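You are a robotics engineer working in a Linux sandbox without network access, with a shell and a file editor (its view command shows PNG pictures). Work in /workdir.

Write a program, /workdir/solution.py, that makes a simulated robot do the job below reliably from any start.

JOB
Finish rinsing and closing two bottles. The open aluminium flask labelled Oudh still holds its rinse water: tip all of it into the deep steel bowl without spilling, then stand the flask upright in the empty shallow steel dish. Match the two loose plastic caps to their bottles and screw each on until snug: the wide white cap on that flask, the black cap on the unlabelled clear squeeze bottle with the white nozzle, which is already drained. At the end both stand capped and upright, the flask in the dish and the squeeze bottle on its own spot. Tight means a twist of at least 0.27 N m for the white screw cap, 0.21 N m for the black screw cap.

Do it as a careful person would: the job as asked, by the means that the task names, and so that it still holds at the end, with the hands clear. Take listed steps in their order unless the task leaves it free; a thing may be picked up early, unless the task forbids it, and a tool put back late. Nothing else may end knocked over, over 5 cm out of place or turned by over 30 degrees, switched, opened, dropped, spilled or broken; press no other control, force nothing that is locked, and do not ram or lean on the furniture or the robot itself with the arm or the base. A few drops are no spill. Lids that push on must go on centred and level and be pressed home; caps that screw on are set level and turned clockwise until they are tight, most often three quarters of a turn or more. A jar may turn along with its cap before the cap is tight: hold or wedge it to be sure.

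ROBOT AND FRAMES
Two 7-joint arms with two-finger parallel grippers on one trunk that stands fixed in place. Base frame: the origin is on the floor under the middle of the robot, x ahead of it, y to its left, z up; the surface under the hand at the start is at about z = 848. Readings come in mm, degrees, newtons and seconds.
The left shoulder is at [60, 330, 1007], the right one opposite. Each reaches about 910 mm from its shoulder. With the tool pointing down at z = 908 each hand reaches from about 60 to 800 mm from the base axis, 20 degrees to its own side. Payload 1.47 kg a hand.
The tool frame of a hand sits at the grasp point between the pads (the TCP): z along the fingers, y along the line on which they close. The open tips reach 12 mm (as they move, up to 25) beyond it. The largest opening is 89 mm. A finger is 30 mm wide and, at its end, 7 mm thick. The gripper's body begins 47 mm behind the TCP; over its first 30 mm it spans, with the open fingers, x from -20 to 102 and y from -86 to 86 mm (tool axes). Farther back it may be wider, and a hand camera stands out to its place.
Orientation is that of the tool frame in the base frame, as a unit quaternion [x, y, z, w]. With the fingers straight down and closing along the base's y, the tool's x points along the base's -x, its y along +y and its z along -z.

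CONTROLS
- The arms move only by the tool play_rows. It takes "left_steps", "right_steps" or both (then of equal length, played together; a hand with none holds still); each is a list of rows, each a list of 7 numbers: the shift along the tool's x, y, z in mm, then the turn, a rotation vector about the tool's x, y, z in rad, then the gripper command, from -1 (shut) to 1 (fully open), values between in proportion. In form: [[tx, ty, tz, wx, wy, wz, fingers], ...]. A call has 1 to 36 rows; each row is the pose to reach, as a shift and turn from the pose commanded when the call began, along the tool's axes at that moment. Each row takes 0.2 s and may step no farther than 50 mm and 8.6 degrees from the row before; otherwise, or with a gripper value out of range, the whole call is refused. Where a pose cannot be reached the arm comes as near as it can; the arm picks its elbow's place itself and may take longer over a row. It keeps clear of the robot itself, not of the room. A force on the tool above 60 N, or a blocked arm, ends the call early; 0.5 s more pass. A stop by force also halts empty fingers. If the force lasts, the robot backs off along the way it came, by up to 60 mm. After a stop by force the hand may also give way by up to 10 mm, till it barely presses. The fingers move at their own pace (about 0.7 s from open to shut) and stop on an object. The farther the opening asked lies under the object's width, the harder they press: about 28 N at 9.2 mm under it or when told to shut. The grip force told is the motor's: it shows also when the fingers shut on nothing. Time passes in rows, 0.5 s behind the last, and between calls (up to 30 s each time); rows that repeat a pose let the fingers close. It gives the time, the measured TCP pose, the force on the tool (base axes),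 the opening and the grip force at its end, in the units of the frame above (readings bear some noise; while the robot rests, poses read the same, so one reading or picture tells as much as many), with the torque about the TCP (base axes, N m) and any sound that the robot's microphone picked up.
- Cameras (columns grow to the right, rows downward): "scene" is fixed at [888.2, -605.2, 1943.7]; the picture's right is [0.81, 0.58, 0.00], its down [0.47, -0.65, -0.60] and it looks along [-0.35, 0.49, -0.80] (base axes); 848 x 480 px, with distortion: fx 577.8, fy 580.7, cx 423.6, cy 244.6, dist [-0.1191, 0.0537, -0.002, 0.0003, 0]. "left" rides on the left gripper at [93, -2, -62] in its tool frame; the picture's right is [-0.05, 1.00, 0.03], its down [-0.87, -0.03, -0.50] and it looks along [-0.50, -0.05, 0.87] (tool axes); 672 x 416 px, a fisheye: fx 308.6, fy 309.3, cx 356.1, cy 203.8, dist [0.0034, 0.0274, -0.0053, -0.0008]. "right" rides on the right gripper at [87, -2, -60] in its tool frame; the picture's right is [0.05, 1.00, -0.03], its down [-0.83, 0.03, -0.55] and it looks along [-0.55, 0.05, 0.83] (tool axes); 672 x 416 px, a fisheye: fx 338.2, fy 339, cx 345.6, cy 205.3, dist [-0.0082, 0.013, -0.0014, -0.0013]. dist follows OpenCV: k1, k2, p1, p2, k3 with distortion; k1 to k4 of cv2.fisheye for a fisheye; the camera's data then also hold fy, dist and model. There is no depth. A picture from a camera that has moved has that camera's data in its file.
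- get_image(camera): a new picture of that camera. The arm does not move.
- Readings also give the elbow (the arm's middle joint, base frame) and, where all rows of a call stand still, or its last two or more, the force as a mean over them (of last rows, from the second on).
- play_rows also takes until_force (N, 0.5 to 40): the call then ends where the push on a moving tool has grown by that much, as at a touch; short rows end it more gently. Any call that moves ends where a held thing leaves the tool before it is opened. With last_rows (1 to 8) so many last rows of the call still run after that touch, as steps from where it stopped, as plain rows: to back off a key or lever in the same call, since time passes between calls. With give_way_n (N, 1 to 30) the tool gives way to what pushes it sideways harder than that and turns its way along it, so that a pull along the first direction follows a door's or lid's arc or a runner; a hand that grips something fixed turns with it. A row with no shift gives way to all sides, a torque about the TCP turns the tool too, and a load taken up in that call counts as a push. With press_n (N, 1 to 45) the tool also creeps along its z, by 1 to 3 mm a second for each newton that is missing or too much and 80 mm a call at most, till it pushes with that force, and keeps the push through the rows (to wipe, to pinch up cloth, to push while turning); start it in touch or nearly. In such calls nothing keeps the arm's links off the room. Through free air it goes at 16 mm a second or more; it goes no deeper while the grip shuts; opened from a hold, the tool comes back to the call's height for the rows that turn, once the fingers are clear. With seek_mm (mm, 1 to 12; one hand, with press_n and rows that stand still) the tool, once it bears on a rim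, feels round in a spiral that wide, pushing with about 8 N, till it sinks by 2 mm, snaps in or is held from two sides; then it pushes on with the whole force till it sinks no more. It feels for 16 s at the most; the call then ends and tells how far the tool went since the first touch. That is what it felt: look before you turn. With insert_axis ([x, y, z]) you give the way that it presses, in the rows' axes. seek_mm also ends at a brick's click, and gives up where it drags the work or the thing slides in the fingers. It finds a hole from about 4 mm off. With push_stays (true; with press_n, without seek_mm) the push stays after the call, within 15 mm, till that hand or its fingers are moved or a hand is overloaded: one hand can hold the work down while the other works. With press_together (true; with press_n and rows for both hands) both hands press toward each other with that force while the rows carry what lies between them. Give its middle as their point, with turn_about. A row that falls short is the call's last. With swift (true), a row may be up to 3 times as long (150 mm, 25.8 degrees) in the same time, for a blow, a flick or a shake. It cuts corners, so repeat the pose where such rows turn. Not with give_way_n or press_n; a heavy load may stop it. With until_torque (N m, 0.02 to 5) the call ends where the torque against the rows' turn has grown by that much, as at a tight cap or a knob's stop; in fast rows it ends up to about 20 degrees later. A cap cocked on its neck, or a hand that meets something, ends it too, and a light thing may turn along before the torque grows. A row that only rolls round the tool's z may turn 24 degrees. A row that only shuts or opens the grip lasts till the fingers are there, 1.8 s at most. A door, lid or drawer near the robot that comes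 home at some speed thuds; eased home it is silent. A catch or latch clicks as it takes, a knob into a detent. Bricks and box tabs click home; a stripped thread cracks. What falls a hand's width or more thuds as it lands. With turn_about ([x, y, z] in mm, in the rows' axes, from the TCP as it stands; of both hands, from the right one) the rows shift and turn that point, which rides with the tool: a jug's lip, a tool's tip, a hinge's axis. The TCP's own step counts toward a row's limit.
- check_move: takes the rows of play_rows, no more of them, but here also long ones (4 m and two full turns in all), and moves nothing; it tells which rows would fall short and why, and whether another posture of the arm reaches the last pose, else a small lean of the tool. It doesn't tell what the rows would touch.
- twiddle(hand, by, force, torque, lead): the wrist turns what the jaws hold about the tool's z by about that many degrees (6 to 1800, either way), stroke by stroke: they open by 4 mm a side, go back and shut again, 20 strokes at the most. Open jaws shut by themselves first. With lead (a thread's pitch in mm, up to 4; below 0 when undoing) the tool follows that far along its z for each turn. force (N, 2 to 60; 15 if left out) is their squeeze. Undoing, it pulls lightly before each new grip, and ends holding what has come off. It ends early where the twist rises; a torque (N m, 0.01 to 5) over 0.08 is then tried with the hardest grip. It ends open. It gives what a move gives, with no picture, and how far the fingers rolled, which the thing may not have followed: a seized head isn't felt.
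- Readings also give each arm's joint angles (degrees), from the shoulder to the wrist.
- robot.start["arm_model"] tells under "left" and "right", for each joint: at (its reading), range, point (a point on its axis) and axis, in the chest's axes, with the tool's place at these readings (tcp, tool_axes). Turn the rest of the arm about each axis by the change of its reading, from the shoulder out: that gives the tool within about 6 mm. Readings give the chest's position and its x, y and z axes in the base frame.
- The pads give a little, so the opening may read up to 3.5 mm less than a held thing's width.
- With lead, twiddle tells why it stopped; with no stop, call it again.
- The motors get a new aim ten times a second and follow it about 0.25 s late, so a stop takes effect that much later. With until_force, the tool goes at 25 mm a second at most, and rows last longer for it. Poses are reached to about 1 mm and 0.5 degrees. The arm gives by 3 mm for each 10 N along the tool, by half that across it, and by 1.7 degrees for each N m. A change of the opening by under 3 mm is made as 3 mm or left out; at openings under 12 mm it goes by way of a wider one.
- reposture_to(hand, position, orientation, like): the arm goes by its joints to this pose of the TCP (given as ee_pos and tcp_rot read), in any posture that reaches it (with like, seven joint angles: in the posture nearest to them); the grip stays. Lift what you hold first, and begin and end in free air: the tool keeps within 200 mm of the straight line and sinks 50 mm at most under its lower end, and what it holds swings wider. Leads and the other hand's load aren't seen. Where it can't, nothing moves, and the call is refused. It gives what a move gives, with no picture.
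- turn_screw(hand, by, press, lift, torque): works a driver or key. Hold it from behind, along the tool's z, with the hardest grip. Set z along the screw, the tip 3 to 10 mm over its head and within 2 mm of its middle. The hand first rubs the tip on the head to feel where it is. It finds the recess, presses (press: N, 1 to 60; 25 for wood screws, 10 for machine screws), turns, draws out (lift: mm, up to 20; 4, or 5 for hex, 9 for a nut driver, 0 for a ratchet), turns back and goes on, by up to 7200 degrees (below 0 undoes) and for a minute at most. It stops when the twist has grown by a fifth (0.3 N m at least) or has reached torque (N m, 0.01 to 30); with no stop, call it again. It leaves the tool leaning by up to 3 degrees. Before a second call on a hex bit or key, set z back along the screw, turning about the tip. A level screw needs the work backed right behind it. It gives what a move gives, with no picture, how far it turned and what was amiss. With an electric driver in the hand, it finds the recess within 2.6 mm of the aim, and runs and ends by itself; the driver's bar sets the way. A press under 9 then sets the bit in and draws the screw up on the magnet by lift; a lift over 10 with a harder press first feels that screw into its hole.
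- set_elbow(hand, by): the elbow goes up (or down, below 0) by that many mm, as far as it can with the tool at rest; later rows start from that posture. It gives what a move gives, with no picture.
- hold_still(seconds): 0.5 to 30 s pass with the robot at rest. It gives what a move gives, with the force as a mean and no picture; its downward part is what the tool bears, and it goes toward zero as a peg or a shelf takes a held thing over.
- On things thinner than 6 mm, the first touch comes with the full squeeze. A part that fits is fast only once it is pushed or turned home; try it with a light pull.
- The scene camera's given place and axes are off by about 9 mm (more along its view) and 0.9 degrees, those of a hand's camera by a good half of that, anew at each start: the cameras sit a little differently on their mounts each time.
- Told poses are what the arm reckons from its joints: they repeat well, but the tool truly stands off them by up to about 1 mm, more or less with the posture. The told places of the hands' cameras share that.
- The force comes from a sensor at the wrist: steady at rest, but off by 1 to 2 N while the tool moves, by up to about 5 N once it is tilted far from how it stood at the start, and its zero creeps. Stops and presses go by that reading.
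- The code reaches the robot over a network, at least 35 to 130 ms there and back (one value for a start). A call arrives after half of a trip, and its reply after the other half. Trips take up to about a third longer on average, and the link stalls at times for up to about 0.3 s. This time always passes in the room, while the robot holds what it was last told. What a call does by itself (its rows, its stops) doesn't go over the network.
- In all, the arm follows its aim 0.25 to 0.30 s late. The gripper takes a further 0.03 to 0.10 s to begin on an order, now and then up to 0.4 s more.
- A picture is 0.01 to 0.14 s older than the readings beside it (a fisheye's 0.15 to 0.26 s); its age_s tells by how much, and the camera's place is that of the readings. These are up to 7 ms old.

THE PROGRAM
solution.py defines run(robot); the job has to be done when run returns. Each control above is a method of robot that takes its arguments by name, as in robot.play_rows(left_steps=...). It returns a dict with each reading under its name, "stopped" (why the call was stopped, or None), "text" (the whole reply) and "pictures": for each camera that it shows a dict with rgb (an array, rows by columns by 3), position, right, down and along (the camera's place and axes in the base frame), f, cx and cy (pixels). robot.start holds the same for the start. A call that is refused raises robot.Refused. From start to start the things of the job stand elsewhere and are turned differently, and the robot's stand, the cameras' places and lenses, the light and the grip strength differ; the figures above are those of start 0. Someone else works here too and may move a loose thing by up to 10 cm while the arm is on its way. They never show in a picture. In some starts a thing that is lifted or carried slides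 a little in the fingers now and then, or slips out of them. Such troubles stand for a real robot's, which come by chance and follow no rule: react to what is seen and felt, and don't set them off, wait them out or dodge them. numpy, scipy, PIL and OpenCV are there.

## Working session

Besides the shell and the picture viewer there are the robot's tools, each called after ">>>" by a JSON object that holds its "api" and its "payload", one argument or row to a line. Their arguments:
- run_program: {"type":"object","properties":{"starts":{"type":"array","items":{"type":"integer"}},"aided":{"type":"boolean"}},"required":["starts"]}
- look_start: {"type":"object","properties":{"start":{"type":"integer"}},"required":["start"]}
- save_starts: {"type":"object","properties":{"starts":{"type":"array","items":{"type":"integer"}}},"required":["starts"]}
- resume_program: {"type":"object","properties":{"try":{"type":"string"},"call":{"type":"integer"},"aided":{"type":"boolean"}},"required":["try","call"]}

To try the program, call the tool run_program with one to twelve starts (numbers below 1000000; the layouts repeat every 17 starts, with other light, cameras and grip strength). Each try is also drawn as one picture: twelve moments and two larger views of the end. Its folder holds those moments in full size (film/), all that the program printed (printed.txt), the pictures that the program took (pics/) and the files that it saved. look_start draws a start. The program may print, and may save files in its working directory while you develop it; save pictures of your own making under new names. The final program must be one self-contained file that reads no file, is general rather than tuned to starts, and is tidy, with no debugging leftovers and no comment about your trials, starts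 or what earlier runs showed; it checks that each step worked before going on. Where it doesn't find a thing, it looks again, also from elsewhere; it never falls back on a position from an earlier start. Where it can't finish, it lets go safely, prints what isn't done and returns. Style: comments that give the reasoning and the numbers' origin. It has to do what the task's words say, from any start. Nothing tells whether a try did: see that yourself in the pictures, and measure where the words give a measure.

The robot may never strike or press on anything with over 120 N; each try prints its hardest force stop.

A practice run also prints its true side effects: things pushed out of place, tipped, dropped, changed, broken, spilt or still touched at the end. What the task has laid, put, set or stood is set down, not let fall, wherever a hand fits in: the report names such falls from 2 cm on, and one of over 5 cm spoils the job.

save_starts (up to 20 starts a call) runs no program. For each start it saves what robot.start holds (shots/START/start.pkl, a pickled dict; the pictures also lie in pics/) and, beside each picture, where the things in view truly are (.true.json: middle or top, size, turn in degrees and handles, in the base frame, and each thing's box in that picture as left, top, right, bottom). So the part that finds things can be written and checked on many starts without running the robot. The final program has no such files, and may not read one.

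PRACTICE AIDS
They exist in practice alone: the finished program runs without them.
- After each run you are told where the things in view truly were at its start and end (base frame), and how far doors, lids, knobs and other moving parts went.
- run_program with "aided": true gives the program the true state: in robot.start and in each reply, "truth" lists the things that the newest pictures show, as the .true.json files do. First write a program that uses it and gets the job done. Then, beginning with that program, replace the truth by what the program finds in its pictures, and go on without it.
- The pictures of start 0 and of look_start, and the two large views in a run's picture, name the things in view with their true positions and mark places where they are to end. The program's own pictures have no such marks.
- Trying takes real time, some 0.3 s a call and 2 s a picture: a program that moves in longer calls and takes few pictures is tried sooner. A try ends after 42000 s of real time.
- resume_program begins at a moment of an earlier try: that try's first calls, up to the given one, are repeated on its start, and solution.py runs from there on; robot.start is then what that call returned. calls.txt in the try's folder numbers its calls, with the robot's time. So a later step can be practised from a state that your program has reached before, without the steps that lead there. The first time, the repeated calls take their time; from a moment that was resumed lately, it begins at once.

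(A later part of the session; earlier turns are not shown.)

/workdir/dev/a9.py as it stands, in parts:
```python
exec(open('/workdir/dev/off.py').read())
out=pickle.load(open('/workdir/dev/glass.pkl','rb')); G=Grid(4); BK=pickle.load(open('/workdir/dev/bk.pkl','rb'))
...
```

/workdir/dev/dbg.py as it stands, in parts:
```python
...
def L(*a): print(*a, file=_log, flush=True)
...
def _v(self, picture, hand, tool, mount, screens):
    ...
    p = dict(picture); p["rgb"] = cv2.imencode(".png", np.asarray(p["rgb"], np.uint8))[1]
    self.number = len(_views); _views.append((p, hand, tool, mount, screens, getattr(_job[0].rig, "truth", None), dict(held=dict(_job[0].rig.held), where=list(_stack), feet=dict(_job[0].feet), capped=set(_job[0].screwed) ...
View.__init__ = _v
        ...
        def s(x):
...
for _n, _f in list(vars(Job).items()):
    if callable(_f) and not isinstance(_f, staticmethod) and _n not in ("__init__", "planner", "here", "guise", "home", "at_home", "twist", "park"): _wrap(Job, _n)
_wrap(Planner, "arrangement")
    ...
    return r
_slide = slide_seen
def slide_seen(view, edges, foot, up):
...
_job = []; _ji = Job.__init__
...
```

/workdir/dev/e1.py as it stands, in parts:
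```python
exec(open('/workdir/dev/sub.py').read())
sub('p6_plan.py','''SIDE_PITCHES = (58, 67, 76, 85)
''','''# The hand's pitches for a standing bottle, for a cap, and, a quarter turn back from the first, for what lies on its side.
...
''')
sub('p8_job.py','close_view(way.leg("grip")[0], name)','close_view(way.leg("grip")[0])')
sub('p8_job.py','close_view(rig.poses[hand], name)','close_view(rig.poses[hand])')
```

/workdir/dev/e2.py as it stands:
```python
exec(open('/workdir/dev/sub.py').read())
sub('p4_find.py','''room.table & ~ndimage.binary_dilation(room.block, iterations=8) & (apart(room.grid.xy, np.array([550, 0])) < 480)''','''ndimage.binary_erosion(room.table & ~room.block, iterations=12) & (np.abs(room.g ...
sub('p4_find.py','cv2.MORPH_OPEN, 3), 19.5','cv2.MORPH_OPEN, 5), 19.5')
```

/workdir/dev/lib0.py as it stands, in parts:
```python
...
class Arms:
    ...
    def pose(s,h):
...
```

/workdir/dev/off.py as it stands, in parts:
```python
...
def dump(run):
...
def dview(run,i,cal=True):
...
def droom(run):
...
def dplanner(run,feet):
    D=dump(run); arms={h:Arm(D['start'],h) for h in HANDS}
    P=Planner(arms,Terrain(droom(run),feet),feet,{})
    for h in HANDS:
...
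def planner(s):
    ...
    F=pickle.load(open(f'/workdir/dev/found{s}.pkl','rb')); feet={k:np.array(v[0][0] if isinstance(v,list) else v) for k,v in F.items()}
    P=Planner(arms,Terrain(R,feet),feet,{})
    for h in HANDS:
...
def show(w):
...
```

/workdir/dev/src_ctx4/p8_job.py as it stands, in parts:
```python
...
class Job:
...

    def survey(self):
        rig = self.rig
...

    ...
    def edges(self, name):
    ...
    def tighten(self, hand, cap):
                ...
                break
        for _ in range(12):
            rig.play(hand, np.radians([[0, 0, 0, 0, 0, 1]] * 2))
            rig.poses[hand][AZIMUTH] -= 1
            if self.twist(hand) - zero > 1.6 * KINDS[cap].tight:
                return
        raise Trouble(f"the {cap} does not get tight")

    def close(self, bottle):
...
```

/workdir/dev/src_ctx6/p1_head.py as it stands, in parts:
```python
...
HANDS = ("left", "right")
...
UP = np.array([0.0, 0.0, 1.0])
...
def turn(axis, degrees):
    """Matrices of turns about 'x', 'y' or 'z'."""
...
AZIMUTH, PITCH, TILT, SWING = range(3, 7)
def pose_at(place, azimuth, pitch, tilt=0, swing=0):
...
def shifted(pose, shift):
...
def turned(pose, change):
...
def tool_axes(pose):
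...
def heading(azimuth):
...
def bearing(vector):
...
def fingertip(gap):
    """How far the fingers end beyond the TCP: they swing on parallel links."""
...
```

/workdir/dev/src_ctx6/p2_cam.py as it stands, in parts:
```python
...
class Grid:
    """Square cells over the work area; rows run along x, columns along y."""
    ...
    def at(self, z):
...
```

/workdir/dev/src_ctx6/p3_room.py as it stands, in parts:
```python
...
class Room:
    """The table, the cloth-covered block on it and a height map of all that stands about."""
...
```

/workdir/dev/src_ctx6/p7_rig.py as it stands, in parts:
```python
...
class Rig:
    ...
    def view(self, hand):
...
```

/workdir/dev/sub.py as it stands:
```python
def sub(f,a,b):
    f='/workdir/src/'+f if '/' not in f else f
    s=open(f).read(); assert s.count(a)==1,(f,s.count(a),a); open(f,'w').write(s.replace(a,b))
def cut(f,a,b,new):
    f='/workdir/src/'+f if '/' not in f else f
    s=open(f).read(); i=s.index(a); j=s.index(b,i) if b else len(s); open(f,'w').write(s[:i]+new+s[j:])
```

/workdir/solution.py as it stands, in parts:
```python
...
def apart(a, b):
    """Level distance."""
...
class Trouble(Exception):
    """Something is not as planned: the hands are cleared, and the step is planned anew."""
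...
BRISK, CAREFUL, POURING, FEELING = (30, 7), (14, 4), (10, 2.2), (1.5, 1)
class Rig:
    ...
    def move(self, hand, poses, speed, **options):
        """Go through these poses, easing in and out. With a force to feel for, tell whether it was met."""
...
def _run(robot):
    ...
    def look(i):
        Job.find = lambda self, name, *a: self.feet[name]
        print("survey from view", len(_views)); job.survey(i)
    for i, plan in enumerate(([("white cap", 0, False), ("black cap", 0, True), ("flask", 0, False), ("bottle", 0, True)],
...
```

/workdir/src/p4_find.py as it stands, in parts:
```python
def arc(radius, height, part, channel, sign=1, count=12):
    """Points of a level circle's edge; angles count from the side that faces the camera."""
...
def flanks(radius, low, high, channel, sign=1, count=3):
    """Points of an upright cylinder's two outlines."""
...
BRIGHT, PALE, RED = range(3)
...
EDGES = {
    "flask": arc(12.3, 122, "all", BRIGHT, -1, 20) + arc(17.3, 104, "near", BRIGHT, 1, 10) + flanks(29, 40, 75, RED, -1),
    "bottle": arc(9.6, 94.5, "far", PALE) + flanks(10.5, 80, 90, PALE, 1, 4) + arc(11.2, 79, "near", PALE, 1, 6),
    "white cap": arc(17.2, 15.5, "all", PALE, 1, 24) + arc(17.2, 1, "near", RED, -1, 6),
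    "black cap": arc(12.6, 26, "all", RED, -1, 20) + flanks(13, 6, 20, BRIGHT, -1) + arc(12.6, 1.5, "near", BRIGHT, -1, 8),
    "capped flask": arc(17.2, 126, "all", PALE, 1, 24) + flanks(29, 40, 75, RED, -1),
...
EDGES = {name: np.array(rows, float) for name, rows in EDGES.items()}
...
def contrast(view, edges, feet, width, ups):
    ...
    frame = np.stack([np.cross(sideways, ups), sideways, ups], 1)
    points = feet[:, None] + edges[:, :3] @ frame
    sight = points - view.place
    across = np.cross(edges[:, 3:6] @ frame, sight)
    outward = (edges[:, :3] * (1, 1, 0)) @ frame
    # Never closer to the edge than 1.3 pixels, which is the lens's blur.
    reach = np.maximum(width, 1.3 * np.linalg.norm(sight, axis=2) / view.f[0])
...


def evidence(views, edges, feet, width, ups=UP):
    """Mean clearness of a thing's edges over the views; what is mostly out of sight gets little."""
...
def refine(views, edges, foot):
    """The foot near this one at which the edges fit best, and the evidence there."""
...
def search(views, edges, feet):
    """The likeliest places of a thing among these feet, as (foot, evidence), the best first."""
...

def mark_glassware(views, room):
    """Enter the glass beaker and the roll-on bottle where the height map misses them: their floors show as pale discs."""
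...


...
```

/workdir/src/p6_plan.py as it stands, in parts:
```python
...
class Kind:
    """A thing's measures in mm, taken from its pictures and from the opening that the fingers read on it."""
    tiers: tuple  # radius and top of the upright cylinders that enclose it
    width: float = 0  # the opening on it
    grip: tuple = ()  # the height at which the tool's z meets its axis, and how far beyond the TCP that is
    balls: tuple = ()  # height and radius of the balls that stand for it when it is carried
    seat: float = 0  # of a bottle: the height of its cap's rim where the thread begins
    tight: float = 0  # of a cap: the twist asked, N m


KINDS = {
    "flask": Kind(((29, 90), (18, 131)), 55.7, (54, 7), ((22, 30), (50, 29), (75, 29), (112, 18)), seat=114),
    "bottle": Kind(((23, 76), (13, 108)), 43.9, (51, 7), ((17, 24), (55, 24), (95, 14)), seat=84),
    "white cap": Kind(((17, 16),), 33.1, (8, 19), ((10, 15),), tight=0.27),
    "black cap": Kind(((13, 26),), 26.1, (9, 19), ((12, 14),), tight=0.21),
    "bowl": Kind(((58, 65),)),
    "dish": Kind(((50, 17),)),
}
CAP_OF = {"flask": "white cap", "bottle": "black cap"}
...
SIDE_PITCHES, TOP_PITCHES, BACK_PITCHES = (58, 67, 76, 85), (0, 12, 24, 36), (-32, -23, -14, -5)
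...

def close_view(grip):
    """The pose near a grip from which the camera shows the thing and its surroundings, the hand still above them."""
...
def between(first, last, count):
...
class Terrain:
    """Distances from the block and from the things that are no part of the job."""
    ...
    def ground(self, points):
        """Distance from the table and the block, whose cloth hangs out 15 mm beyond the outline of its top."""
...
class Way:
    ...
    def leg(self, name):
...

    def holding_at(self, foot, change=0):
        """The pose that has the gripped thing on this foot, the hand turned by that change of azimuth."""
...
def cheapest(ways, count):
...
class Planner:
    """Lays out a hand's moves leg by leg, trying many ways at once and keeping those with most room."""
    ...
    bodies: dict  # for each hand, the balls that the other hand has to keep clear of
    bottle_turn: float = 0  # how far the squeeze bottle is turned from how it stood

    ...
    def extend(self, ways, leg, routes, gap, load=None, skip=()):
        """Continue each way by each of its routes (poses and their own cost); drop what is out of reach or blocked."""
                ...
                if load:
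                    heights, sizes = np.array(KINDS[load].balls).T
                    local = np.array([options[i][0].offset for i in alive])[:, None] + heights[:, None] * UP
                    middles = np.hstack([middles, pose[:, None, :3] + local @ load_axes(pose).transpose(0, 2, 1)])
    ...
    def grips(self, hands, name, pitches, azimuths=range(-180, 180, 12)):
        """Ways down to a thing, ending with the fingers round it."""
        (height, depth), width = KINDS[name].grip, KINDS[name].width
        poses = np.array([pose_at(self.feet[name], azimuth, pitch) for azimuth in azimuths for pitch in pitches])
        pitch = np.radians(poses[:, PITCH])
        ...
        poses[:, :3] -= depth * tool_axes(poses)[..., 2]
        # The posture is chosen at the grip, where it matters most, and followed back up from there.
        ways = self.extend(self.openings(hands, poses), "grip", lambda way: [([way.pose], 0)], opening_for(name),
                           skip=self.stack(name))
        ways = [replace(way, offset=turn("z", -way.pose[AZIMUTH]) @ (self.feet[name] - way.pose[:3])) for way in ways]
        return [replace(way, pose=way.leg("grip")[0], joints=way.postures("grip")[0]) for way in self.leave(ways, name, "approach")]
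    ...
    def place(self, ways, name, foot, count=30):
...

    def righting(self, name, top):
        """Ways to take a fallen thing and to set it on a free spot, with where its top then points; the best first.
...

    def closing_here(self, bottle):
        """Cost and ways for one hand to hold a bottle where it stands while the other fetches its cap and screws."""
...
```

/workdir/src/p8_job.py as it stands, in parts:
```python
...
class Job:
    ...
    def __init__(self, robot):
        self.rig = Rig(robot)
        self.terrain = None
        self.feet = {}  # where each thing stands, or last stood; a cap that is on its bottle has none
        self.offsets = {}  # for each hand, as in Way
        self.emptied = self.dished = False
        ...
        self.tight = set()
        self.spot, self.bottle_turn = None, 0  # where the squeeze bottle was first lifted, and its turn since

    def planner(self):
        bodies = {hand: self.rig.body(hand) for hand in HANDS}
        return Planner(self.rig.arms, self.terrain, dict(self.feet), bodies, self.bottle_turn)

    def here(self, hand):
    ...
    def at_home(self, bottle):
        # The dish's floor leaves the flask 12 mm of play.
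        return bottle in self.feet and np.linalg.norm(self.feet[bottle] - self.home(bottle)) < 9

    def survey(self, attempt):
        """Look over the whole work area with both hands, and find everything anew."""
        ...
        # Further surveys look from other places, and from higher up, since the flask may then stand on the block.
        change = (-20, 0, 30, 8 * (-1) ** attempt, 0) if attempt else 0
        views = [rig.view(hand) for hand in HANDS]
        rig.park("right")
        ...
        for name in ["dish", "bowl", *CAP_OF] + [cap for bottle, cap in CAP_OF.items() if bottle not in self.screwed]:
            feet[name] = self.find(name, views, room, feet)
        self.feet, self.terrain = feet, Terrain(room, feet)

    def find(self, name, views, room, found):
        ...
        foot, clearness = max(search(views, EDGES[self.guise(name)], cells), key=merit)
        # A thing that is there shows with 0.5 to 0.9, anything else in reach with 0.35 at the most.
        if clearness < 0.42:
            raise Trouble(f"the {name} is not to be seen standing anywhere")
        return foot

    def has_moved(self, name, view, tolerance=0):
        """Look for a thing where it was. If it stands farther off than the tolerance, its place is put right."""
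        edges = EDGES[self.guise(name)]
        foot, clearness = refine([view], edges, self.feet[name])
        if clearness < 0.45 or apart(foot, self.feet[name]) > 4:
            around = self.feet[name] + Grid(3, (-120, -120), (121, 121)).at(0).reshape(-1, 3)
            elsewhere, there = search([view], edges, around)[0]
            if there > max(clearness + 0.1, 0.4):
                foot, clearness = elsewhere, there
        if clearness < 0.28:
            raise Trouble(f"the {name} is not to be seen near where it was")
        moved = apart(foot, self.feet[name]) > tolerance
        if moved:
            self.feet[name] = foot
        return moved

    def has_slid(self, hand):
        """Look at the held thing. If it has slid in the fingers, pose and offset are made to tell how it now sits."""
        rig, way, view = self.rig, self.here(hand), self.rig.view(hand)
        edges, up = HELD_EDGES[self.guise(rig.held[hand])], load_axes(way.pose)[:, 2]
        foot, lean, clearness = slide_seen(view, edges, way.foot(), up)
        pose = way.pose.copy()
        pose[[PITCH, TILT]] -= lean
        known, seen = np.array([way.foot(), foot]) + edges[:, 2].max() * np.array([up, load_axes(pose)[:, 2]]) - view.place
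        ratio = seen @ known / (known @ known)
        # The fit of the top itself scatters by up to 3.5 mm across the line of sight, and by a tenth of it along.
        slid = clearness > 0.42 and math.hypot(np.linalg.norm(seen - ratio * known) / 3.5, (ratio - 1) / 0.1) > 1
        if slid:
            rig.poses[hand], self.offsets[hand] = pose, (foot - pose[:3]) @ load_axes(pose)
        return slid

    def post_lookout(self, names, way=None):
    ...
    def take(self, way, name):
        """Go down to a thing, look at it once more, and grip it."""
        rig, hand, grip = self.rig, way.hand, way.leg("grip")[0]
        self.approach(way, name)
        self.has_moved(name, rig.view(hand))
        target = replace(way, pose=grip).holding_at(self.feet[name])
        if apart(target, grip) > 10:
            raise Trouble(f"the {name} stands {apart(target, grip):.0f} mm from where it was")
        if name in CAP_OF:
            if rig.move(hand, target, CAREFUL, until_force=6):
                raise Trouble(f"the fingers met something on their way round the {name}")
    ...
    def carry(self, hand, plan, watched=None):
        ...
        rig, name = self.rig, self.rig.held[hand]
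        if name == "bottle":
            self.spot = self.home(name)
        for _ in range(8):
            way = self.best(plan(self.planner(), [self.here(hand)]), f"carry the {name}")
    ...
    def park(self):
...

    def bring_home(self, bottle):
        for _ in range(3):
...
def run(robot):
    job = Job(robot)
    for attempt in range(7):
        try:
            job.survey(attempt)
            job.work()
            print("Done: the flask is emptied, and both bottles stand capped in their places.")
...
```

```bash
cd /workdir && cat > dev/e3.py <<'E'
exec(open('/workdir/dev/sub.py').read())
sub('p6_plan.py','''def close_view(grip):''','''def offset_for(name, pitch):
    """From the TCP to the foot of a thing that is gripped as planned, in load axes. A hand that leans back has it lying."""
    (height, depth), width = KINDS[name].grip, KINDS[name].width
    along = turn("y", -pitch) @ -UP
    # The fingertips' lower corners stay 3 mm over the ground.
    lowest = (depth - fingertip(width)) * along[2] + 15 * abs(along[0]) + 3
    return depth * along - max(min(height, width / 2) if pitch < 0 else height, lowest) * UP


def close_view(grip):''')
cut('p6_plan.py','        (height, depth), width = KINDS[name].grip, KINDS[name].width\n        poses =','        # The posture is chosen','''        poses = np.array([pose_at(self.feet[name] - turn("z", azimuth) @ offset_for(name, pitch), azimuth, pitch)
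                          for azimuth in azimuths for pitch in pitches])
''')
sub('p6_plan.py','offset=turn("z", -way.pose[AZIMUTH]) @ (self.feet[name] - way.pose[:3]))','offset=offset_for(name, way.pose[PITCH]))')
cut('p6_plan.py','    def righting(','    def closing_here','''    def righting(self, name, spot):
        """Ways to lift a fallen thing, give it a quarter turn about the line on which the jaws close, and set it on a spot.

        Where it lies too tight for the grip that this needs, it is laid on the spot as it is.
        """
        top, width = self.fallen[name], KINDS[name].width
        pitches = BACK_PITCHES if name in CAP_OF else (BACK_PITCHES[0], *TOP_PITCHES, SIDE_PITCHES[0])

        def lifts(way):
            return [(between(way.pose, shifted(way.pose, rise * UP), 3), rise / 400) for rise in (75, 140, 210)]

        def turns(way):
            for change, quarter in itertools.product(range(-180, 181, 30), (-90, 0, 90)):
                last = turned(way.pose, change) + quarter * np.eye(7)[PITCH]
                if BACK_PITCHES[0] <= last[PITCH] <= SIDE_PITCHES[-1]:
                    yield between(way.pose, last, 10), 7 * (1 - way.carried(top, last)[2])

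        def cost(way):
            # If it is to be taken again, the camera will need room beyond its top.
            beyond = spot + 110 * way.carried(top, way.pose) + 130 * UP
            return way.cost + 3 * np.exp(-self.terrain.ground(beyond) / 40)

        ways = self.grips(HANDS, name, pitches, bearing(top) + np.arange(0, 360, 12 if top[2] else 180))
        ways = self.extend(ways, "raise", lifts, width, skip=[name])
        ways = self.extend(ways, "turn", turns, width, load=name)
        ways = [replace(way, offset=offset_for(name, way.pose[PITCH])) for way in one_each(ways, 30)]
        return sorted(self.place(ways, name, spot), key=cost)

''')
sub('p6_plan.py','''    def holding_at(self, foot, change=0):''','''    def carried(self, direction, pose):
        """What a direction of the thing at its grip has become when the hand is at this pose."""
        return np.round(tool_axes(pose) @ tool_axes(self.leg("grip")[0]).T @ direction, 6)

    def holding_at(self, foot, change=0):''')
sub('p6_plan.py','''    bottle_turn: float = 0''','''    fallen: dict  # for each thing that does not stand, where its top points
    bottle_turn: float = 0''')
sub('p6_plan.py','''                    heights, sizes = np.array(KINDS[load].balls).T
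''','''                    # However a fallen thing is turned, none of it is over 80 mm from its grip.
                    heights, sizes = np.array([(28, 80)] if load in self.fallen else KINDS[load].balls).T
''')
sub('/workdir/dev/off.py','Terrain(droom(run),feet),feet,{})','Terrain(droom(run),feet),feet,{},{})')
sub('/workdir/dev/off.py','Terrain(R,feet),feet,{})','Terrain(R,feet),feet,{},{})')
sub('p4_find.py','''    points = feet[:, None] + edges[:, :3] @ frame
    sight = points - view.place
    across = np.cross(edges[:, 3:6] @ frame, sight)
    outward = (edges[:, :3] * (1, 1, 0)) @ frame
''','''    # Seen from its foot's side, the near and far halves of a thing's circles change roles.
    frame[:, 0] *= np.sign(((view.place - feet) * ups).sum(1, keepdims=True) - edges[:, 2].mean())
    points = feet[:, None] + edges[:, :3] @ frame
    sight = points - view.place
    across = np.cross(edges[:, 3:6] @ frame, sight)
    outward = (edges[:, :3] * (1, 1, 0)) @ frame
''')
sub('p4_find.py','''def mark_glassware(''','''def outline(radius, low, high, channel, sign=1, count=3):
    """Points all round a cylinder's outline, whichever way it is seen."""
    return (flanks(radius, 0.8 * low + 0.2 * high, 0.2 * low + 0.8 * high, channel, sign, count)
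            + arc(radius, low, "near", channel, sign, 4) + arc(radius, high, "far", channel, sign, 4))


# The edges of each thing when it lies on its side. Of the clear bottle's body, only a faint paleness shows.
BODY = flanks(22.5, 8, 62, PALE) + arc(21, 1, "near", PALE, 1, 2)
LYING_EDGES = {
    "flask": outline(26, 1, 92, PALE, 1, 4)[:-4] + flanks(14, 104, 118, PALE, 1, 2) + arc(13, 123, "far", PALE, 1, 2),
    "capped flask": outline(26, 1, 92, PALE, 1, 4)[:-4] + flanks(17, 112, 124, PALE, 1, 2) + arc(17, 126, "far", PALE, 1, 2),
    "bottle": outline(10.5, 78, 94.5, PALE, 1, 2) + flanks(3, 100, 100, PALE, 1, 1) + BODY,
    "capped bottle": outline(13, 80, 106, BRIGHT, -1, 2) + BODY,
    "white cap": outline(17, 0, 15.5, PALE, 1, 2),
    "black cap": outline(13, 0, 26, BRIGHT, -1),
}
LYING_EDGES = {name: np.array(rows, float) for name, rows in LYING_EDGES.items()}


def search_lying(views, edges, places, radius, middle):
    """For a thing on its side near these places: the ground under its middle, where its top points, and the evidence."""
    def scores(tries, width):
        tops = heading(tries[:, 3])
        return evidence(views, edges, tries[:, :3] + radius * UP - middle * tops, width, tops)

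    tries = np.array([(*place, azimuth) for place in places for azimuth in range(0, 360, 15)])
    coarse = np.concatenate([scores(tries[first:first + 2000], 4) for first in range(0, len(tries), 2000)])
    steps = np.array(list(itertools.product(range(-3, 4), range(-3, 4), [0], range(-6, 7))))
    found = []
    for best in tries[np.argsort(coarse)[-8:]]:
        for size in (2, 1):
            best = best + size * steps[scores(best + size * steps, size + 1).argmax()]
        found.append((best[:3], heading(best[3]), scores(best[None], 2)[0]))
    return max(found, key=lambda f: f[2])


def mark_glassware(''')
E
python dev/e3.py && cat > dev/a2.py <<'E'
exec(open('/workdir/dev/off.py').read())
for run,name,foot,top in (('029_start109','black cap',[634,163,718.5],heading(-75)),('029_start109','black cap',[634,163,718.5],-UP),('029_start109','black cap',[313,-3,718.5],heading(20)),('029_start108','flask',[604,82,719.4],heading(-125)),('029_start108','flask',[654,82,719.4],heading(125))):
    feet=dict(dump(run)['feet']); P=dplanner(run,{**feet,'black cap':np.array([313,-3,718.5])}); feet[name]=np.array(foot,float); P=replace(P,feet=feet,fallen={name:top})
    for spot in P.free_spots(name,1):
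        t=time.time(); r=P.righting(name,spot); print(run,name,top,len(r),'%.1fs'%(time.time()-t))
        if r: show(r[0]); print(r[0].carried(top,r[0].pose))
E
python dev/a2.py | grep -v "^      q"; cat > dev/b1.py <<'E'
exec(open('/workdir/dev/off.py').read())
CASES=[('029_start109',60,'black cap',[634,163],0),('029_start109',94,'black cap',[313,-3],0),('029_start108',39,'capped flask',[604,82],0),
('031_start1',40,'bottle',[500,-68],1),('031_start1',67,'bottle',[692,76],0),('031_start2',44,'white cap',[392,112],0),('031_start2',44,'flask',[313,-47],0),('031_start2',70,'flask',[313,-47],0)]
MID={'flask':(29,54),'capped flask':(29,54),'bottle':(23,51),'capped bottle':(23,51),'white cap':(17,8),'black cap':(13,13)}
if __name__=='__main__':
  for run,first,name,p,cl in CASES:
    vs=[dview(run,i) for i in range(first,first+18)]; R=droom(run); z=R.cloth_z if cl else R.table_z
    t=time.time(); r=search_lying(vs,LYING_EDGES[name],np.r_[p,z]+Grid(8,(-44,-44),(45,45)).at(0).reshape(-1,3),*MID[name])
    u=search(vs,EDGES[name],np.r_[p,z]+Grid(4,(-80,-80),(81,81)).at(0).reshape(-1,3))[0]
    o=search(vs,LYING_EDGES[name],np.r_[p,z]+Grid(4,(-40,-40),(41,41)).at(0).reshape(-1,3))[0]
    print(run,name,r[0],'%.0f ev %.2f'%(bearing(r[1]),r[2]),'upright %.2f outline %.2f'%(u[1],o[1]),'%.1fs'%(time.time()-t))
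E
python dev/b1.py
```

```text
029_start109 black cap [ 0.26 -0.97  0.  ] 862 2.6s
  left cost 20.78 grip [631, 174, 750, -75, 36, 0, 0] | approach [631, 174, 1096, -75, 36, 0, 0] | raise [631, 174, 960, -75, 36, 0, 0] | turn [631, 174, 960, -105, 36, 0, 0] | lift [631, 174, 960, -105, 36, 0, 0] | cross [323, 19, 960, -105, 36, 0, 0] | lower [323, 19, 750, -105, 36, 0, 0] | leave [323, 19, 1096, -105, 36, 0, 0]
[-0.26 -0.97  0.  ]
029_start109 black cap [-0. -0. -1.] 376 3.8s
  left cost 19.00 grip [624, 161, 751, -168, -32, 0, 0] | approach [624, 161, 1096, -168, -32, 0, 0] | raise [624, 161, 961, -168, -32, 0, 0] | turn [624, 161, 961, -108, 58, 0, 0] | lift [624, 161, 961, -108, 58, 0, 0] | cross [335, 3, 961, -198, 58, 0, 0] | lower [335, 3, 747, -198, 58, 0, 0] | leave [346, 38, 1096, -198, 58, 0, 0]
[-0.95  0.31  0.  ]
029_start109 black cap [0.94 0.34 0.  ] 1987 5.0s
  left cost 8.03 grip [320, 0, 750, 200, 24, 0, 0] | approach [320, 0, 1096, 200, 24, 0, 0] | raise [320, 0, 890, 200, 24, 0, 0] | turn [320, 0, 890, 200, 24, 0, 0] | lift [320, 0, 890, 200, 24, 0, 0] | cross [328, 9, 890, 185, 24, 0, 0] | lower [328, 9, 750, 185, 24, 0, 0] | leave [328, 9, 1096, 185, 24, 0, 0]
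[1.   0.09 0.  ]
029_start108 flask [-0.57 -0.82  0.  ] 1108 3.1s
  left cost 18.67 grip [606, 85, 753, 55, -32, 0, 0] | approach [606, 85, 1097, 55, -32, 0, 0] | raise [606, 85, 963, 55, -32, 0, 0] | turn [606, 85, 963, 55, -32, 0, 0] | lift [606, 85, 1003, 55, -32, 0, 0] | cross [431, 2, 1003, 25, -32, 0, 0] | lower [431, 2, 881, 25, -32, 0, 0] | leave [431, 2, 1097, 25, -32, 0, 0]
[-0.91 -0.42 -0.  ]
029_start108 flask [-0.57  0.82  0.  ] 835 2.6s
  left cost 7.73 grip [652, 84, 754, 125, -23, 0, 0] | approach [652, 84, 1097, 125, -23, 0, 0] | raise [652, 84, 964, 125, -23, 0, 0] | turn [652, 84, 964, -55, 67, 0, 0] | lift [652, 84, 1049, -55, 67, 0, 0] | cross [429, 6, 1049, -100, 67, 0, 0] | lower [429, 6, 904, -100, 67, 0, 0] | leave [441, 75, 1097, -100, 67, 0, 0]
[-0. -0.  1.]
029_start109 black cap [640.   165.   718.28] -80 ev 0.53 upright 0.47 outline 0.39 1.6s
029_start109 black cap [312.    -4.   718.28] -21 ev 0.70 upright 0.57 outline 0.51 1.5s
029_start108 capped flask [603.    78.   718.48] -135 ev 0.52 upright 0.10 outline 0.22 1.7s
031_start1 bottle [500.   -68.   837.14] 11 ev 0.64 upright 0.12 outline 0.10 1.9s
031_start1 bottle [693.    75.   709.72] 72 ev 0.56 upright 0.13 outline 0.10 1.8s
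031_start2 white cap [391.   120.   714.86] -94 ev 0.81 upright 0.43 outline 0.38 1.4s
031_start2 flask [309.   -55.   714.86] 48 ev 0.50 upright 0.07 outline 0.20 1.7s
031_start2 flask [309.   -54.   714.86] 47 ev 0.49 upright 0.10 outline 0.22 1.6s
```

```bash
cd /workdir && cat > dev/b2.py <<'E'
exec(open('/workdir/dev/b1.py').read().split("if __name__")[0])
cv2.setNumThreads(1)
runs=[o[0] for o in pickle.load(open('/workdir/dev/glass.pkl','rb')) if not o[0].startswith(('031','027'))]
NEAR=Grid(6,(-12,-12),(13,13)).at(0).reshape(-1,3)
def test(vs,name,p):
    f,u=refine(vs,EDGES[name],p); o=refine(vs,LYING_EDGES[name],f)[1]; l=search_lying(vs,LYING_EDGES[name],f+NEAR,*MID[name])[2]; return u,o,l
def job(run):
    D=dump(run); res=[]; vs=[dview(run,i) for i in range(18)]
    if len(D['views'][18])<7 or 'feet' not in D['views'][18][6]: return res
    feet=D['views'][18][6]['feet']
    for name in ('white cap','black cap'): res.append((run,'survey',name,0,*test(vs,name,feet[name])))
    for i,e in enumerate(D['views']):
        n=e[6]
        if n['where'][-1:] in (['take'],['let_go']) and e[2][2]<62:
            name='white cap' if e[2][2]>53.5 else 'black cap'
            res.append((run,'close',name,i,*test([dview(run,i)],name,n['feet'][name])))
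    _dumps.clear(); return res
from multiprocessing import Pool
with Pool(2) as p: r=sum(p.map(job,runs,1),[])
pickle.dump(r,open('/workdir/dev/upr.pkl','wb'))
for k in ('survey','close'):
    for name in ('white cap','black cap'):
        q=[x for x in r if x[1]==k and x[2]==name and not (x[0].endswith('109') and x[3]>60)]; a=np.array([x[4:] for x in q])
        print(k,name,len(a),'u',np.percentile(a[:,0],[0,50,100]),'o',np.percentile(a[:,1],[0,50,100]),'u-l',np.percentile(a[:,0]-a[:,2],[0,10,50,100]),'o-l',np.percentile(a[:,1]-a[:,2],[0,10,50,100]))
for x in r:
    if x[0].endswith('109') and x[3]>60: print(x[3],np.array(x[4:]))
E
time python dev/b2.py
```

```text
survey white cap 29 u [0.63 0.73 0.79] o [0.58 0.71 0.77] u-l [0.11 0.13 0.17 0.23] o-l [0.05 0.09 0.13 0.2 ]
survey black cap 29 u [0.87 0.9  0.96] o [0.58 0.7  0.8 ] u-l [0.29 0.3  0.33 0.38] o-l [0.08 0.09 0.13 0.21]
close white cap 37 u [-0.06  0.91  0.96] o [0.06 0.93 0.97] u-l [-0.96 -0.05  0.02  0.11] o-l [-0.84 -0.05  0.04  0.09]
close black cap 50 u [0.59 0.83 0.93] o [0.24 0.64 0.86] u-l [-0.    0.04  0.21  0.35] o-l [-0.24 -0.14 -0.05  0.13]
78 [0.7  0.53 0.61]
82 [0.04 0.12 0.69]
84 [0.74 0.82 0.92]
93 [0.79 0.92 0.93]
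113 [0.81 0.89 0.94]
123 [0.81 0.91 0.94]
143 [0.8  0.9  0.93]
152 [0.82 0.93 0.94]
172 [0.62 0.42 0.62]
real	0m31.895s
user	0m57.966s
sys	0m1.542s
```

```bash
cd /workdir && cat > dev/e4.py <<'E'
exec(open('/workdir/dev/sub.py').read())
sub('p4_find.py','''outline(13, 0, 26, BRIGHT, -1),''','''outline(13, 0, 26, BRIGHT, -1) + outline(13, 0, 26, RED, -1),''')
E
python dev/e4.py; python dev/b1.py | head -2; python dev/b2.py | head -4; python -c "
import pickle
for x in pickle.load(open('/workdir/dev/upr.pkl','rb')):
    if x[4]<0.5: print(x)"
```

```text
029_start109 black cap [640.   165.   718.28] -80 ev 0.50 upright 0.47 outline 0.43 2.3s
029_start109 black cap [312.    -4.   718.28] -22 ev 0.60 upright 0.57 outline 0.52 2.1s
survey white cap 29 u [0.63 0.73 0.79] o [0.58 0.71 0.77] u-l [0.11 0.13 0.17 0.23] o-l [0.05 0.09 0.13 0.2 ]
survey black cap 29 u [0.87 0.9  0.96] o [0.55 0.62 0.67] u-l [0.3  0.32 0.34 0.38] o-l [0.03 0.04 0.06 0.08]
close white cap 37 u [-0.06  0.91  0.96] o [0.06 0.93 0.97] u-l [-0.96 -0.05  0.02  0.11] o-l [-0.84 -0.05  0.04  0.09]
close black cap 50 u [0.59 0.83 0.93] o [0.27 0.68 0.81] u-l [-0.08  0.02  0.23  0.47] o-l [-0.11 -0.05 -0.01  0.17]
('018_start4', 'close', 'white cap', 48, np.float64(-0.058216589025284454), np.float64(0.06291109191178826), np.float64(0.9041072092563901))
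('029_start109', 'close', 'black cap', 82, np.float64(0.039298048136909014), np.float64(0.15623280328052305), np.float64(0.6450806375790702))
```

```bash
cd /workdir && cat > dev/e5.py <<'E'
exec(open('/workdir/dev/sub.py').read())
sub('p4_find.py','''outline(13, 0, 26, BRIGHT, -1) + outline(13, 0, 26, RED, -1),''','''outline(13, 0, 26, BRIGHT, -1),''')
sub('p4_find.py','''def search_lying(views, edges, places, radius, middle):
    """For a thing on its side near these places: the ground under its middle, where its top points, and the evidence."""
    def scores(tries, width):
        tops = heading(tries[:, 3])
        return evidence(views, edges, tries[:, :3] + radius * UP - middle * tops, width, tops)
''','''def search_lying(views, edges, kind, places):
    """For a thing on its side near these places: the ground under its middle, where its top points, and the evidence."""
    def scores(tries, width):
        tops = heading(tries[:, 3])
        return evidence(views, edges, tries[:, :3] + kind.tiers[0][0] * UP - kind.middle * tops, width, tops)
''')
sub('p4_find.py','''def mark_glassware(''','''def cap_top(view, kind, foot, top):
    """Where a cap's top points: as given, unless this close view looks at one of its ends and shows otherwise."""
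    radius = kind.tiers[0][0]
    middle = foot + (kind.middle if top[2] else radius) * UP
    facing = top * np.sign(top @ (view.place - middle))
    if facing @ (view.place - middle) < 0.55 * np.linalg.norm(view.place - middle):
        return top
    hollow = evidence([view], np.array(arc(radius - 1.8, kind.middle, "all", BRIGHT, -1, 24)), middle[None], 0.9, facing)[0]
    return top


def mark_glassware(''')
cut('p6_plan.py','    width: float = 0  # the opening on it','    "bowl": Kind','''    width: float = 0  # the opening on it
    middle: float = 0  # the height at which it is gripped
    depth: float = 0  # how far beyond the TCP the tool's z then meets its axis
    balls: tuple = ()  # height and radius of the balls that stand for it when it is carried
    seat: float = 0  # of a bottle: the height of its cap's rim where the thread begins
    tight: float = 0  # of a cap: the twist asked, N m


KINDS = {
    "flask": Kind(((29, 90), (18, 131)), 55.7, 54, 7, ((22, 30), (50, 29), (75, 29), (112, 18)), seat=114),
    "bottle": Kind(((23, 76), (13, 108)), 43.9, 51, 7, ((17, 24), (55, 24), (95, 14)), seat=84),
    "white cap": Kind(((17, 16),), 33.1, 7.8, 19, ((10, 15),), tight=0.27),
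    "black cap": Kind(((13, 26),), 26.1, 13, 19, ((12, 14),), tight=0.21),
''')
cut('p6_plan.py','    (height, depth), width = KINDS[name].grip','\n\ndef close_view','''    kind, along = KINDS[name], turn("y", -pitch) @ -UP
    # The fingertips' lower corners stay 3 mm over the ground; a cap is taken as low as that allows.
    height = (kind.depth - fingertip(kind.width)) * along[2] + 15 * abs(along[0]) + 3
    if name in CAP_OF:
        height = max(height, kind.width / 2) if pitch < 0 else kind.middle
    return kind.depth * along - height * UP
''')
cut('p6_plan.py','''                    yield between(way.pose, last, 10), 7 *''','    def closing_here','''                    yield between(way.pose, last, 10), 7 * (1 - way.carried(top, last)[2]) + abs(change) / 500

        ways = self.grips(HANDS, name, pitches, bearing(top) + np.arange(0, 360, 12 if top[2] else 180))
        ways = self.extend(ways, "raise", lifts, width, skip=[name])
        ways = self.extend(ways[:24], "turn", turns, width, load=name)
        ways = [replace(way, offset=offset_for(name, way.pose[PITCH])) for way in one_each(ways, 30)]
        ways = one_each(self.place(ways, name, spot), 60)
        # What is left on its side has to lie well for the next grip.
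        again = [(heading(way.pose[AZIMUTH]), way.cost) for way in self.moved(name, spot).grips(HANDS, name, pitches[:1])]
        for way in ways:
            after = way.carried(top, way.pose)
            way.cost += 0 if after[2] else min([9] + [cost for toward, cost in again if toward @ after > 0.99])
        return cheapest(ways, 1)

''')
sub('p8_job.py','''        self.offsets = {}''','''        self.tops = dict.fromkeys(KINDS, UP)  # where each thing's top points
        self.offsets = {}''')
sub('p8_job.py','''dict(self.feet), bodies, self.bottle_turn)
''','''dict(self.feet), bodies, self.fallen(), self.bottle_turn)

    def fallen(self):
        return {name: top for name, top in self.tops.items() if top[2] < 1}
''')
sub('p8_job.py','''        return bottle in self.feet and np.linalg.norm''','''        return bottle in self.feet.keys() - self.fallen() and np.linalg.norm''')
sub('p8_job.py','''            feet[name] = self.find(name, views, room, feet)
''','''            feet[name] = self.find(name, views, room, feet)
        mark_glassware(views, room)
''')
cut('p8_job.py','''        # A thing that is there shows with''','    def has_slid','''        # A thing that is there shows with 0.5 to 0.9, anything else in reach with 0.35 at the most.
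        standing, outlines, top = clearness > 0.42, LYING_EDGES.get(self.guise(name)), UP
        if name in CAP_OF.values() or name in CAP_OF and not standing:
            # A cap on its side also fits as a standing one, only less well.
            places = cells[apart(cells, foot) < 14] if standing else cells[::3]
            place, along, lying = search_lying(views, outlines, KINDS[name], places)
            if lying > (refine(views, outlines, foot)[1] + 0.03 if standing else 0.38):
                foot, top = place, along
        if top[2] and not standing:
            raise Trouble(f"the {name} is not to be seen anywhere")
        # From this far, the two ends of a cap look alike.
        self.tops[name] = -top if name not in CAP_OF and top @ self.tops[name] < 0 else top
        return foot

    def has_moved(self, name, view, tolerance=0):
        """Look for a thing where it was. If it is farther off than the tolerance, its place is put right."""
        edges, top = EDGES[self.guise(name)], self.tops[name]
        around = self.feet[name] + Grid(3, (-120, -120), (121, 121)).at(0).reshape(-1, 3)
        if top[2]:
            foot, clearness = refine([view], edges, self.feet[name])
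            if clearness < 0.45 or apart(foot, self.feet[name]) > 4:
                elsewhere, there = search([view], edges, around)[0]
                if there > max(clearness + 0.1, 0.4):
                    foot, clearness = elsewhere, there
        else:
            near = around[apart(around, self.feet[name]) < 25]
            foot, top, clearness = search_lying([view], LYING_EDGES[self.guise(name)], KINDS[name], near, [bearing(top)])
        if clearness < 0.28:
            raise Trouble(f"the {name} is not to be seen near where it was")
        self.tops[name] = cap_top(view, KINDS[name], foot, top) if name in CAP_OF.values() else top
        moved = apart(foot, self.feet[name]) > tolerance
        if moved:
            self.feet[name] = foot
        return moved

''')
sub('p4_find.py','def search_lying(views, edges, kind, places):','def search_lying(views, edges, kind, places, azimuths=range(0, 360, 15)):')
sub('p4_find.py','for azimuth in range(0, 360, 15)])','for azimuth in azimuths])')
sub('p8_job.py','''        rig, hand, grip = self.rig, way.hand, way.leg("grip")[0]
''','''        rig, hand, grip, top = self.rig, way.hand, way.leg("grip")[0], self.tops[name]
''')
sub('p8_job.py','''        if name in CAP_OF:
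            if rig.move(hand, target''','''        if self.tops[name] @ top < 0:
            raise Trouble(f"the {name} is the other way round")
        if name == "bottle":
            self.spot = self.home(name)
        if name in CAP_OF:
            if rig.move(hand, target''')
sub('p8_job.py','''        if name == "bottle":
            self.spot = self.home(name)
        for _ in range(8):''','''        for _ in range(8):''')
sub('p8_job.py','where the squeeze bottle was first lifted','where the squeeze bottle was first gripped')
sub('p8_job.py','''    def bring_home(self, bottle):''','''    def turn_over(self, name):
        """Bring a fallen thing a step nearer to standing."""
        rig, planner, top = self.rig, self.planner(), self.tops[name]
        choices = [(way, spot) for spot in planner.free_spots(name, 3) for way in planner.righting(name, spot)]
        way, spot = self.best(sorted(choices, key=lambda choice: choice[0].cost), f"stand the {name} up")
        self.take(way, name)
        for leg in ("raise", "turn", "lift", "cross"):
            rig.move(way.hand, way.leg(leg), CAREFUL)
        if not self.touch_down(way.hand, way.leg("lower")[-1], 25):
            raise Trouble(f"the {name} does not come to rest")
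        self.feet[name], self.tops[name] = spot, way.carried(top, way.pose)
        self.let_go(way.hand, name)
        self.park()

    def bring_home(self, bottle):''')
sub('p8_job.py','''    def survey(self, attempt):''','''    def survey(self):''')
sub('p8_job.py','''        change = (-20, 0, 30, 8 * (-1) ** attempt, 0) if attempt else 0
''','''        change = (-20, 0, 30, 8 * (-1) ** self.surveys, 0) if self.surveys else 0
        self.surveys += 1
''')
sub('p8_job.py','''        self.terrain = None
''','''        self.terrain, self.surveys = None, 0
''')
cut('p8_job.py','''    for attempt in range(7):''','''            job.work()''','''    for _ in range(12):
        try:
            job.survey()
            if job.fallen():
                job.turn_over(next(iter(job.fallen())))
                continue
''')
sub('/workdir/dev/dbg.py','"twist", "park")','"twist", "park", "fallen")')
sub('/workdir/dev/dbg.py','''_slide = slide_seen''','''_sl = search_lying
def search_lying(*a, **k):
    r = _sl(*a, **k); L("        lying", r[0], "%.0f %.2f" % (bearing(r[1]), r[2])); return r
_slide = slide_seen''')
sub('/workdir/dev/dbg.py','capped=set(','tops=dict(_job[0].tops), capped=set(')
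E
python dev/e5.py && grep -n "\.grip\b" src/*; cat > dev/stage.py <<'E'

def _run(robot):
    job = Job(robot); job.survey()
    for name in ("white cap", "black cap"):
        job.tops[name] = -UP
        for i in range(4):
            try:
                if name in job.fallen(): job.turn_over(name); print(name, job.feet[name], job.tops[name], len(_views))
            except Exception as e: print("failed", name, repr(e)); job.clear_hands(); job.survey()
    print("survey from", len(_views)); job.survey(); print(job.fallen())
    for name in ("white cap", "black cap"):
        try:
            P = job.planner(); spots = [s for s in P.free_spots(name, 12) if abs(s[2] - job.feet[name][2]) > 50]
            job.shift(name, spots[0]); print(name, job.feet[name], len(_views))
        except Exception as e: print("failed", name, repr(e)); job.clear_hands()
E
dev/build.sh && cat dev/stage.py >> solution.py
```

```text
1781 solution.py
```

>>> {"api": "run_program", "payload": {
  "starts": [1,3],
  "aided": true
}}

```text
start 1: the program ran to its end; ended at 1191 s after 619 calls; force stops 0; side effects: none; picture: runs/032_start1/film.png
truly, at the start (base frame, mm): aluminium flask middle [740.0, 70.0, 769.0], turned 97.0 degrees; steel wash bowl middle [705.0, -69.0, 741.0], turned -71.0 degrees; steel drip dish middle [852.0, 63.0, 717.0], turned 97.0 degrees; plain plastic bottle middle [459.0, -185.0, 884.0], turned 97.0 degrees; white nozzle middle [459.0, -185.0, 930.0], turned 97.0 degrees; roll-on bottle middle [386.0, -3.0, 871.0], turned 97.0 degrees; roller plug middle [423.0, -99.0, 844.0], turned -37.0 degrees; black screw cap middle [534.0, -227.0, 851.0], turned 97.0 degrees; oil pump middle [331.0, 408.0, 897.0], slid to -0.0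 (shut 0.0, open 13.0); glass stirring rod middle [382.0, 271.0, 767.0], turned 131.0 degrees; atomiser button middle [523.0, 314.0, 806.0], slid to -0.0 (shut 0.0, open 6.0); steel tumbler middle [392.0, 260.0, 743.0], turned 131.0 degrees
truly, at the end (base frame, mm): aluminium flask middle [740.0, 70.0, 769.0], turned 97.0 degrees; steel wash bowl middle [705.0, -69.0, 741.0], turned -71.0 degrees; steel drip dish middle [852.0, 63.0, 717.0], turned 97.0 degrees; plain plastic bottle middle [459.0, -185.0, 884.0], turned 97.0 degrees; oil pump middle [331.0, 408.0, 897.0], slid to -0.0 (shut 0.0, open 13.0); white nozzle middle [459.0, -185.0, 930.0], turned 97.0 degrees; pump bottle middle [317.0, 407.0, 790.0], turned 97.0 degrees; glass stirring rod middle [382.0, 271.0, 767.0], turned 131.0 degrees; atomiser button middle [523.0, 314.0, 806.0], slid to -0.0 (shut 0.0, open 6.0); gift case lid middle [316.0, 559.0, 744.0], turned to -0.0 degrees (shut 0.0, open 105.0); steel tumbler middle [392.0, 260.0, 743.0], turned 131.0 degrees; roller plug middle [423.0, -99.0, 844.0], turned -37.0 degrees
truly, parts that move: oil pump slides from 0 (shut) to 13 (open) mm: -0 at the start, -0 to -0 on the way, -0 at the end; atomiser button slides from 0 (shut) to 6 (open) mm: -0 at the start, -0 to -0 on the way, -0 at the end; kitchen scale tare button slides from 0 (shut) to 2 (open) mm: -0 at the start, -0 to -0 on the way, -0 at the end; gift case lid turns from 0 (shut) to 105 (open) degrees: -0 at the start, -0 to -0 on the way, -0 at the end; syringe plunger slides from 0 (shut) to 58 (open) mm: -0 at the start, -0 to -0 on the way, -0 at the end
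white cap [498.1 -68.4 837.1] [-0. -0. -1.] 20
failed white cap Trouble('the white cap stands 27 mm from where it was')
failed white cap Trouble('the white cap stands 27 mm from where it was')
failed white cap Trouble('the white cap stands 26 mm from where it was')
failed black cap Trouble('the black cap stands 26 mm from where it was')
failed black cap Trouble('the black cap stands 27 mm from where it was')
failed black cap Trouble('the black cap stands 26 mm from where it was')
failed black cap Trouble('the black cap stands 26 mm from where it was')
survey from 153
{'white cap': array([-0., -0., -1.]), 'black cap': array([-0., -0., -1.])}
white cap [671.1 151.7 709.5] 175
black cap [496.9 249.1 709.5] 179
robot 1191 s, cpu 341 s, 420 MB

start 3: the program ran to its end; ended at 1088 s after 567 calls; force stops 0; side effects: none; picture: runs/032_start3/film.png
truly, at the start (base frame, mm): aluminium flask middle [534.0, -194.0, 784.0], turned -94.0 degrees; steel wash bowl middle [618.0, -90.0, 756.0], turned -107.0 degrees; steel drip dish middle [425.0, -167.0, 732.0], turned -94.0 degrees; plain plastic bottle middle [858.0, 4.0, 899.0], turned -94.0 degrees
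truly, at the end (base frame, mm): aluminium flask middle [534.0, -194.0, 784.0], turned -94.0 degrees; steel wash bowl middle [618.0, -90.0, 756.0], turned -107.0 degrees; steel drip dish middle [425.0, -167.0, 732.0], turned -94.0 degrees; plain plastic bottle middle [858.0, 4.0, 899.0], turned -94.0 degrees
truly, parts that move: syringe plunger slides from 0 (shut) to 58 (open) mm: -0 at the start, -0 to -0 on the way, -0 at the end; atomiser button slides from 0 (shut) to 6 (open) mm: -0 at the start, -0 to -0 on the way, -0 at the end; oil pump slides from 0 (shut) to 13 (open) mm: -0 at the start, -0 to -0 on the way, -0 at the end
failed white cap Trouble('the white cap stands 25 mm from where it was')
failed white cap Trouble('the white cap stands 25 mm from where it was')
failed white cap Trouble('the white cap stands 25 mm from where it was')
failed white cap Trouble('the white cap stands 25 mm from where it was')
black cap [395.4  45.2 723.4] [ 0.  0. -1.] 96
failed black cap Trouble('the black cap stands 23 mm from where it was')
failed black cap Trouble('the black cap stands 24 mm from where it was')
failed black cap Trouble('the black cap stands 24 mm from where it was')
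survey from 153
{'white cap': array([-0., -0., -1.]), 'black cap': array([-0., -0., -1.])}
failed white cap IndexError('list index out of range')
EXCEPTION Traceback (most recent call last):
  File "solution.py", line 1795, in _run
    job.shift(name, spots[0]); print(name, job.feet[name], len(_views))
                    ~~~~~^^^
IndexError: list index out of range

failed black cap IndexError('list index out of range')
EXCEPTION Traceback (most recent call last):
  File "solution.py", line 1795, in _run
    job.shift(name, spots[0]); print(name, job.feet[name], len(_views))
                    ~~~~~^^^
IndexError: list index out of range

robot 1088 s, cpu 371 s, 481 MB
```

```bash
cd /workdir && cat > dev/e6.py <<'E'
exec(open('/workdir/dev/sub.py').read())
sub('p8_job.py','''        rig, hand, grip, top = self.rig, way.hand, way.leg("grip")[0], self.tops[name]
''','''        rig, hand, grip, foot, top = self.rig, way.hand, way.leg("grip")[0], self.feet[name], self.tops[name]
''')
sub('p8_job.py','target = replace(way, pose=grip).holding_at(self.feet[name])','target = shifted(grip, self.feet[name] - foot)')
E
python dev/e6.py; cat > dev/a2.py <<'E'
exec(open('/workdir/dev/off.py').read())
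_e=Planner.extend
def ext(self,ways,leg,*a,**k):
    r=_e(self,ways,leg,*a,**k); best={}
    for w in r: best.setdefault((int(w.legs[0][1][0][PITCH]),int(w.pose[PITCH])),round(float(w.cost),1))
    print('   ',leg,len(ways),len(r),best); return r
Planner.extend=ext
for run,name in (('032_start1','white cap'),('032_start3','black cap')):
    feet=dump(run)['views'][18][6]['feet']; vs=[dview(run,i) for i in range(18)]; R=Room(vs,droom(run).cloth_z); mark_glassware(vs,R)
    P=replace(dplanner(run,feet),terrain=Terrain(R,feet),fallen={name:-UP})
    r=P.righting(name,P.free_spots(name,1)[0]); show(r[0])
E
python dev/a2.py | cut -c1-260
```

```text
    grip 140 66 {(12, 12): 0.3, (24, 24): 0.8, (0, 0): 1.0, (-32, -32): 1.5, (36, 36): 2.2, (58, 58): 13.7}
    approach 66 145 {(12, 12): 0.6, (24, 24): 1.2, (0, 0): 2.1, (-32, -32): 2.6, (36, 36): 2.9, (58, 58): 16.4}
    raise 60 161 {(12, 12): 1.0, (24, 24): 1.6, (0, 0): 3.0, (36, 36): 3.4, (-32, -32): 3.6, (58, 58): 17.3}
    turn 24 76 {(12, 12): 15.3, (24, 24): 15.8}
    lift 30 97 {(12, 12): 15.4, (24, 24): 15.9}
    cross 97 1470 {(12, 12): 15.8, (24, 24): 16.2}
    lower 1470 1470 {(12, 12): 16.3, (24, 24): 16.7}
    leave 1470 4318 {(12, 12): 16.5, (24, 24): 16.9}
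    grip 94 94 {(-32, -32): 0.2}
    approach 94 222 {(-32, -32): 0.3}
  left cost 16.49 grip [747, 164, 739, -48, 12, 0, 0] | approach [669, 183, 1087, -48, 12, 0, 0] | raise [747, 164, 949, -48, 12, 0, 0] | turn [747, 164, 949, -18, 12, 0, 0] | lift [747, 164, 989, -18, 12, 0, 0] | cross [476, 1, 989, -18, 12, 0, 0] | lower [47
      q [[12, 57, 0, 71, 11, 42, -43], [44, 12, -4, 123, -6, 34, 26]]
    grip 71 68 {(36, 36): 0.2, (-32, -32): 0.2, (58, 58): 0.2, (24, 24): 0.2}
    approach 68 158 {(58, 58): 0.2, (36, 36): 0.3, (-32, -32): 0.3, (24, 24): 0.4}
    raise 61 139 {(58, 58): 0.4, (36, 36): 0.5, (-32, -32): 0.6, (24, 24): 0.7}
    turn 24 20 {(58, 58): 15.2, (36, 36): 15.4}
    lift 20 88 {(58, 58): 15.3, (36, 36): 15.5}
    cross 88 1060 {(58, 58): 15.4, (36, 36): 15.6}
    lower 1060 906 {(58, 58): 15.7, (36, 36): 16.0}
    leave 906 1650 {(58, 58): 15.8, (36, 36): 16.1}
    grip 94 84 {(-32, -32): 0.2}
    approach 84 187 {(-32, -32): 0.2}
  left cost 15.84 grip [782, 73, 880, -60, 58, 0, 0] | approach [747, 134, 1101, -60, 58, 0, 0] | raise [782, 73, 1020, -60, 58, 0, 0] | turn [782, 73, 1020, -60, 58, 0, 0] | lift [782, 73, 1020, -60, 58, 0, 0] | cross [452, 16, 1020, -90, 58, 0, 0] | lower [4
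      q [[12, 47, 0, 78, 81, 39, -109], [18, 30, 3, 129, 96, 51, -155]]
```

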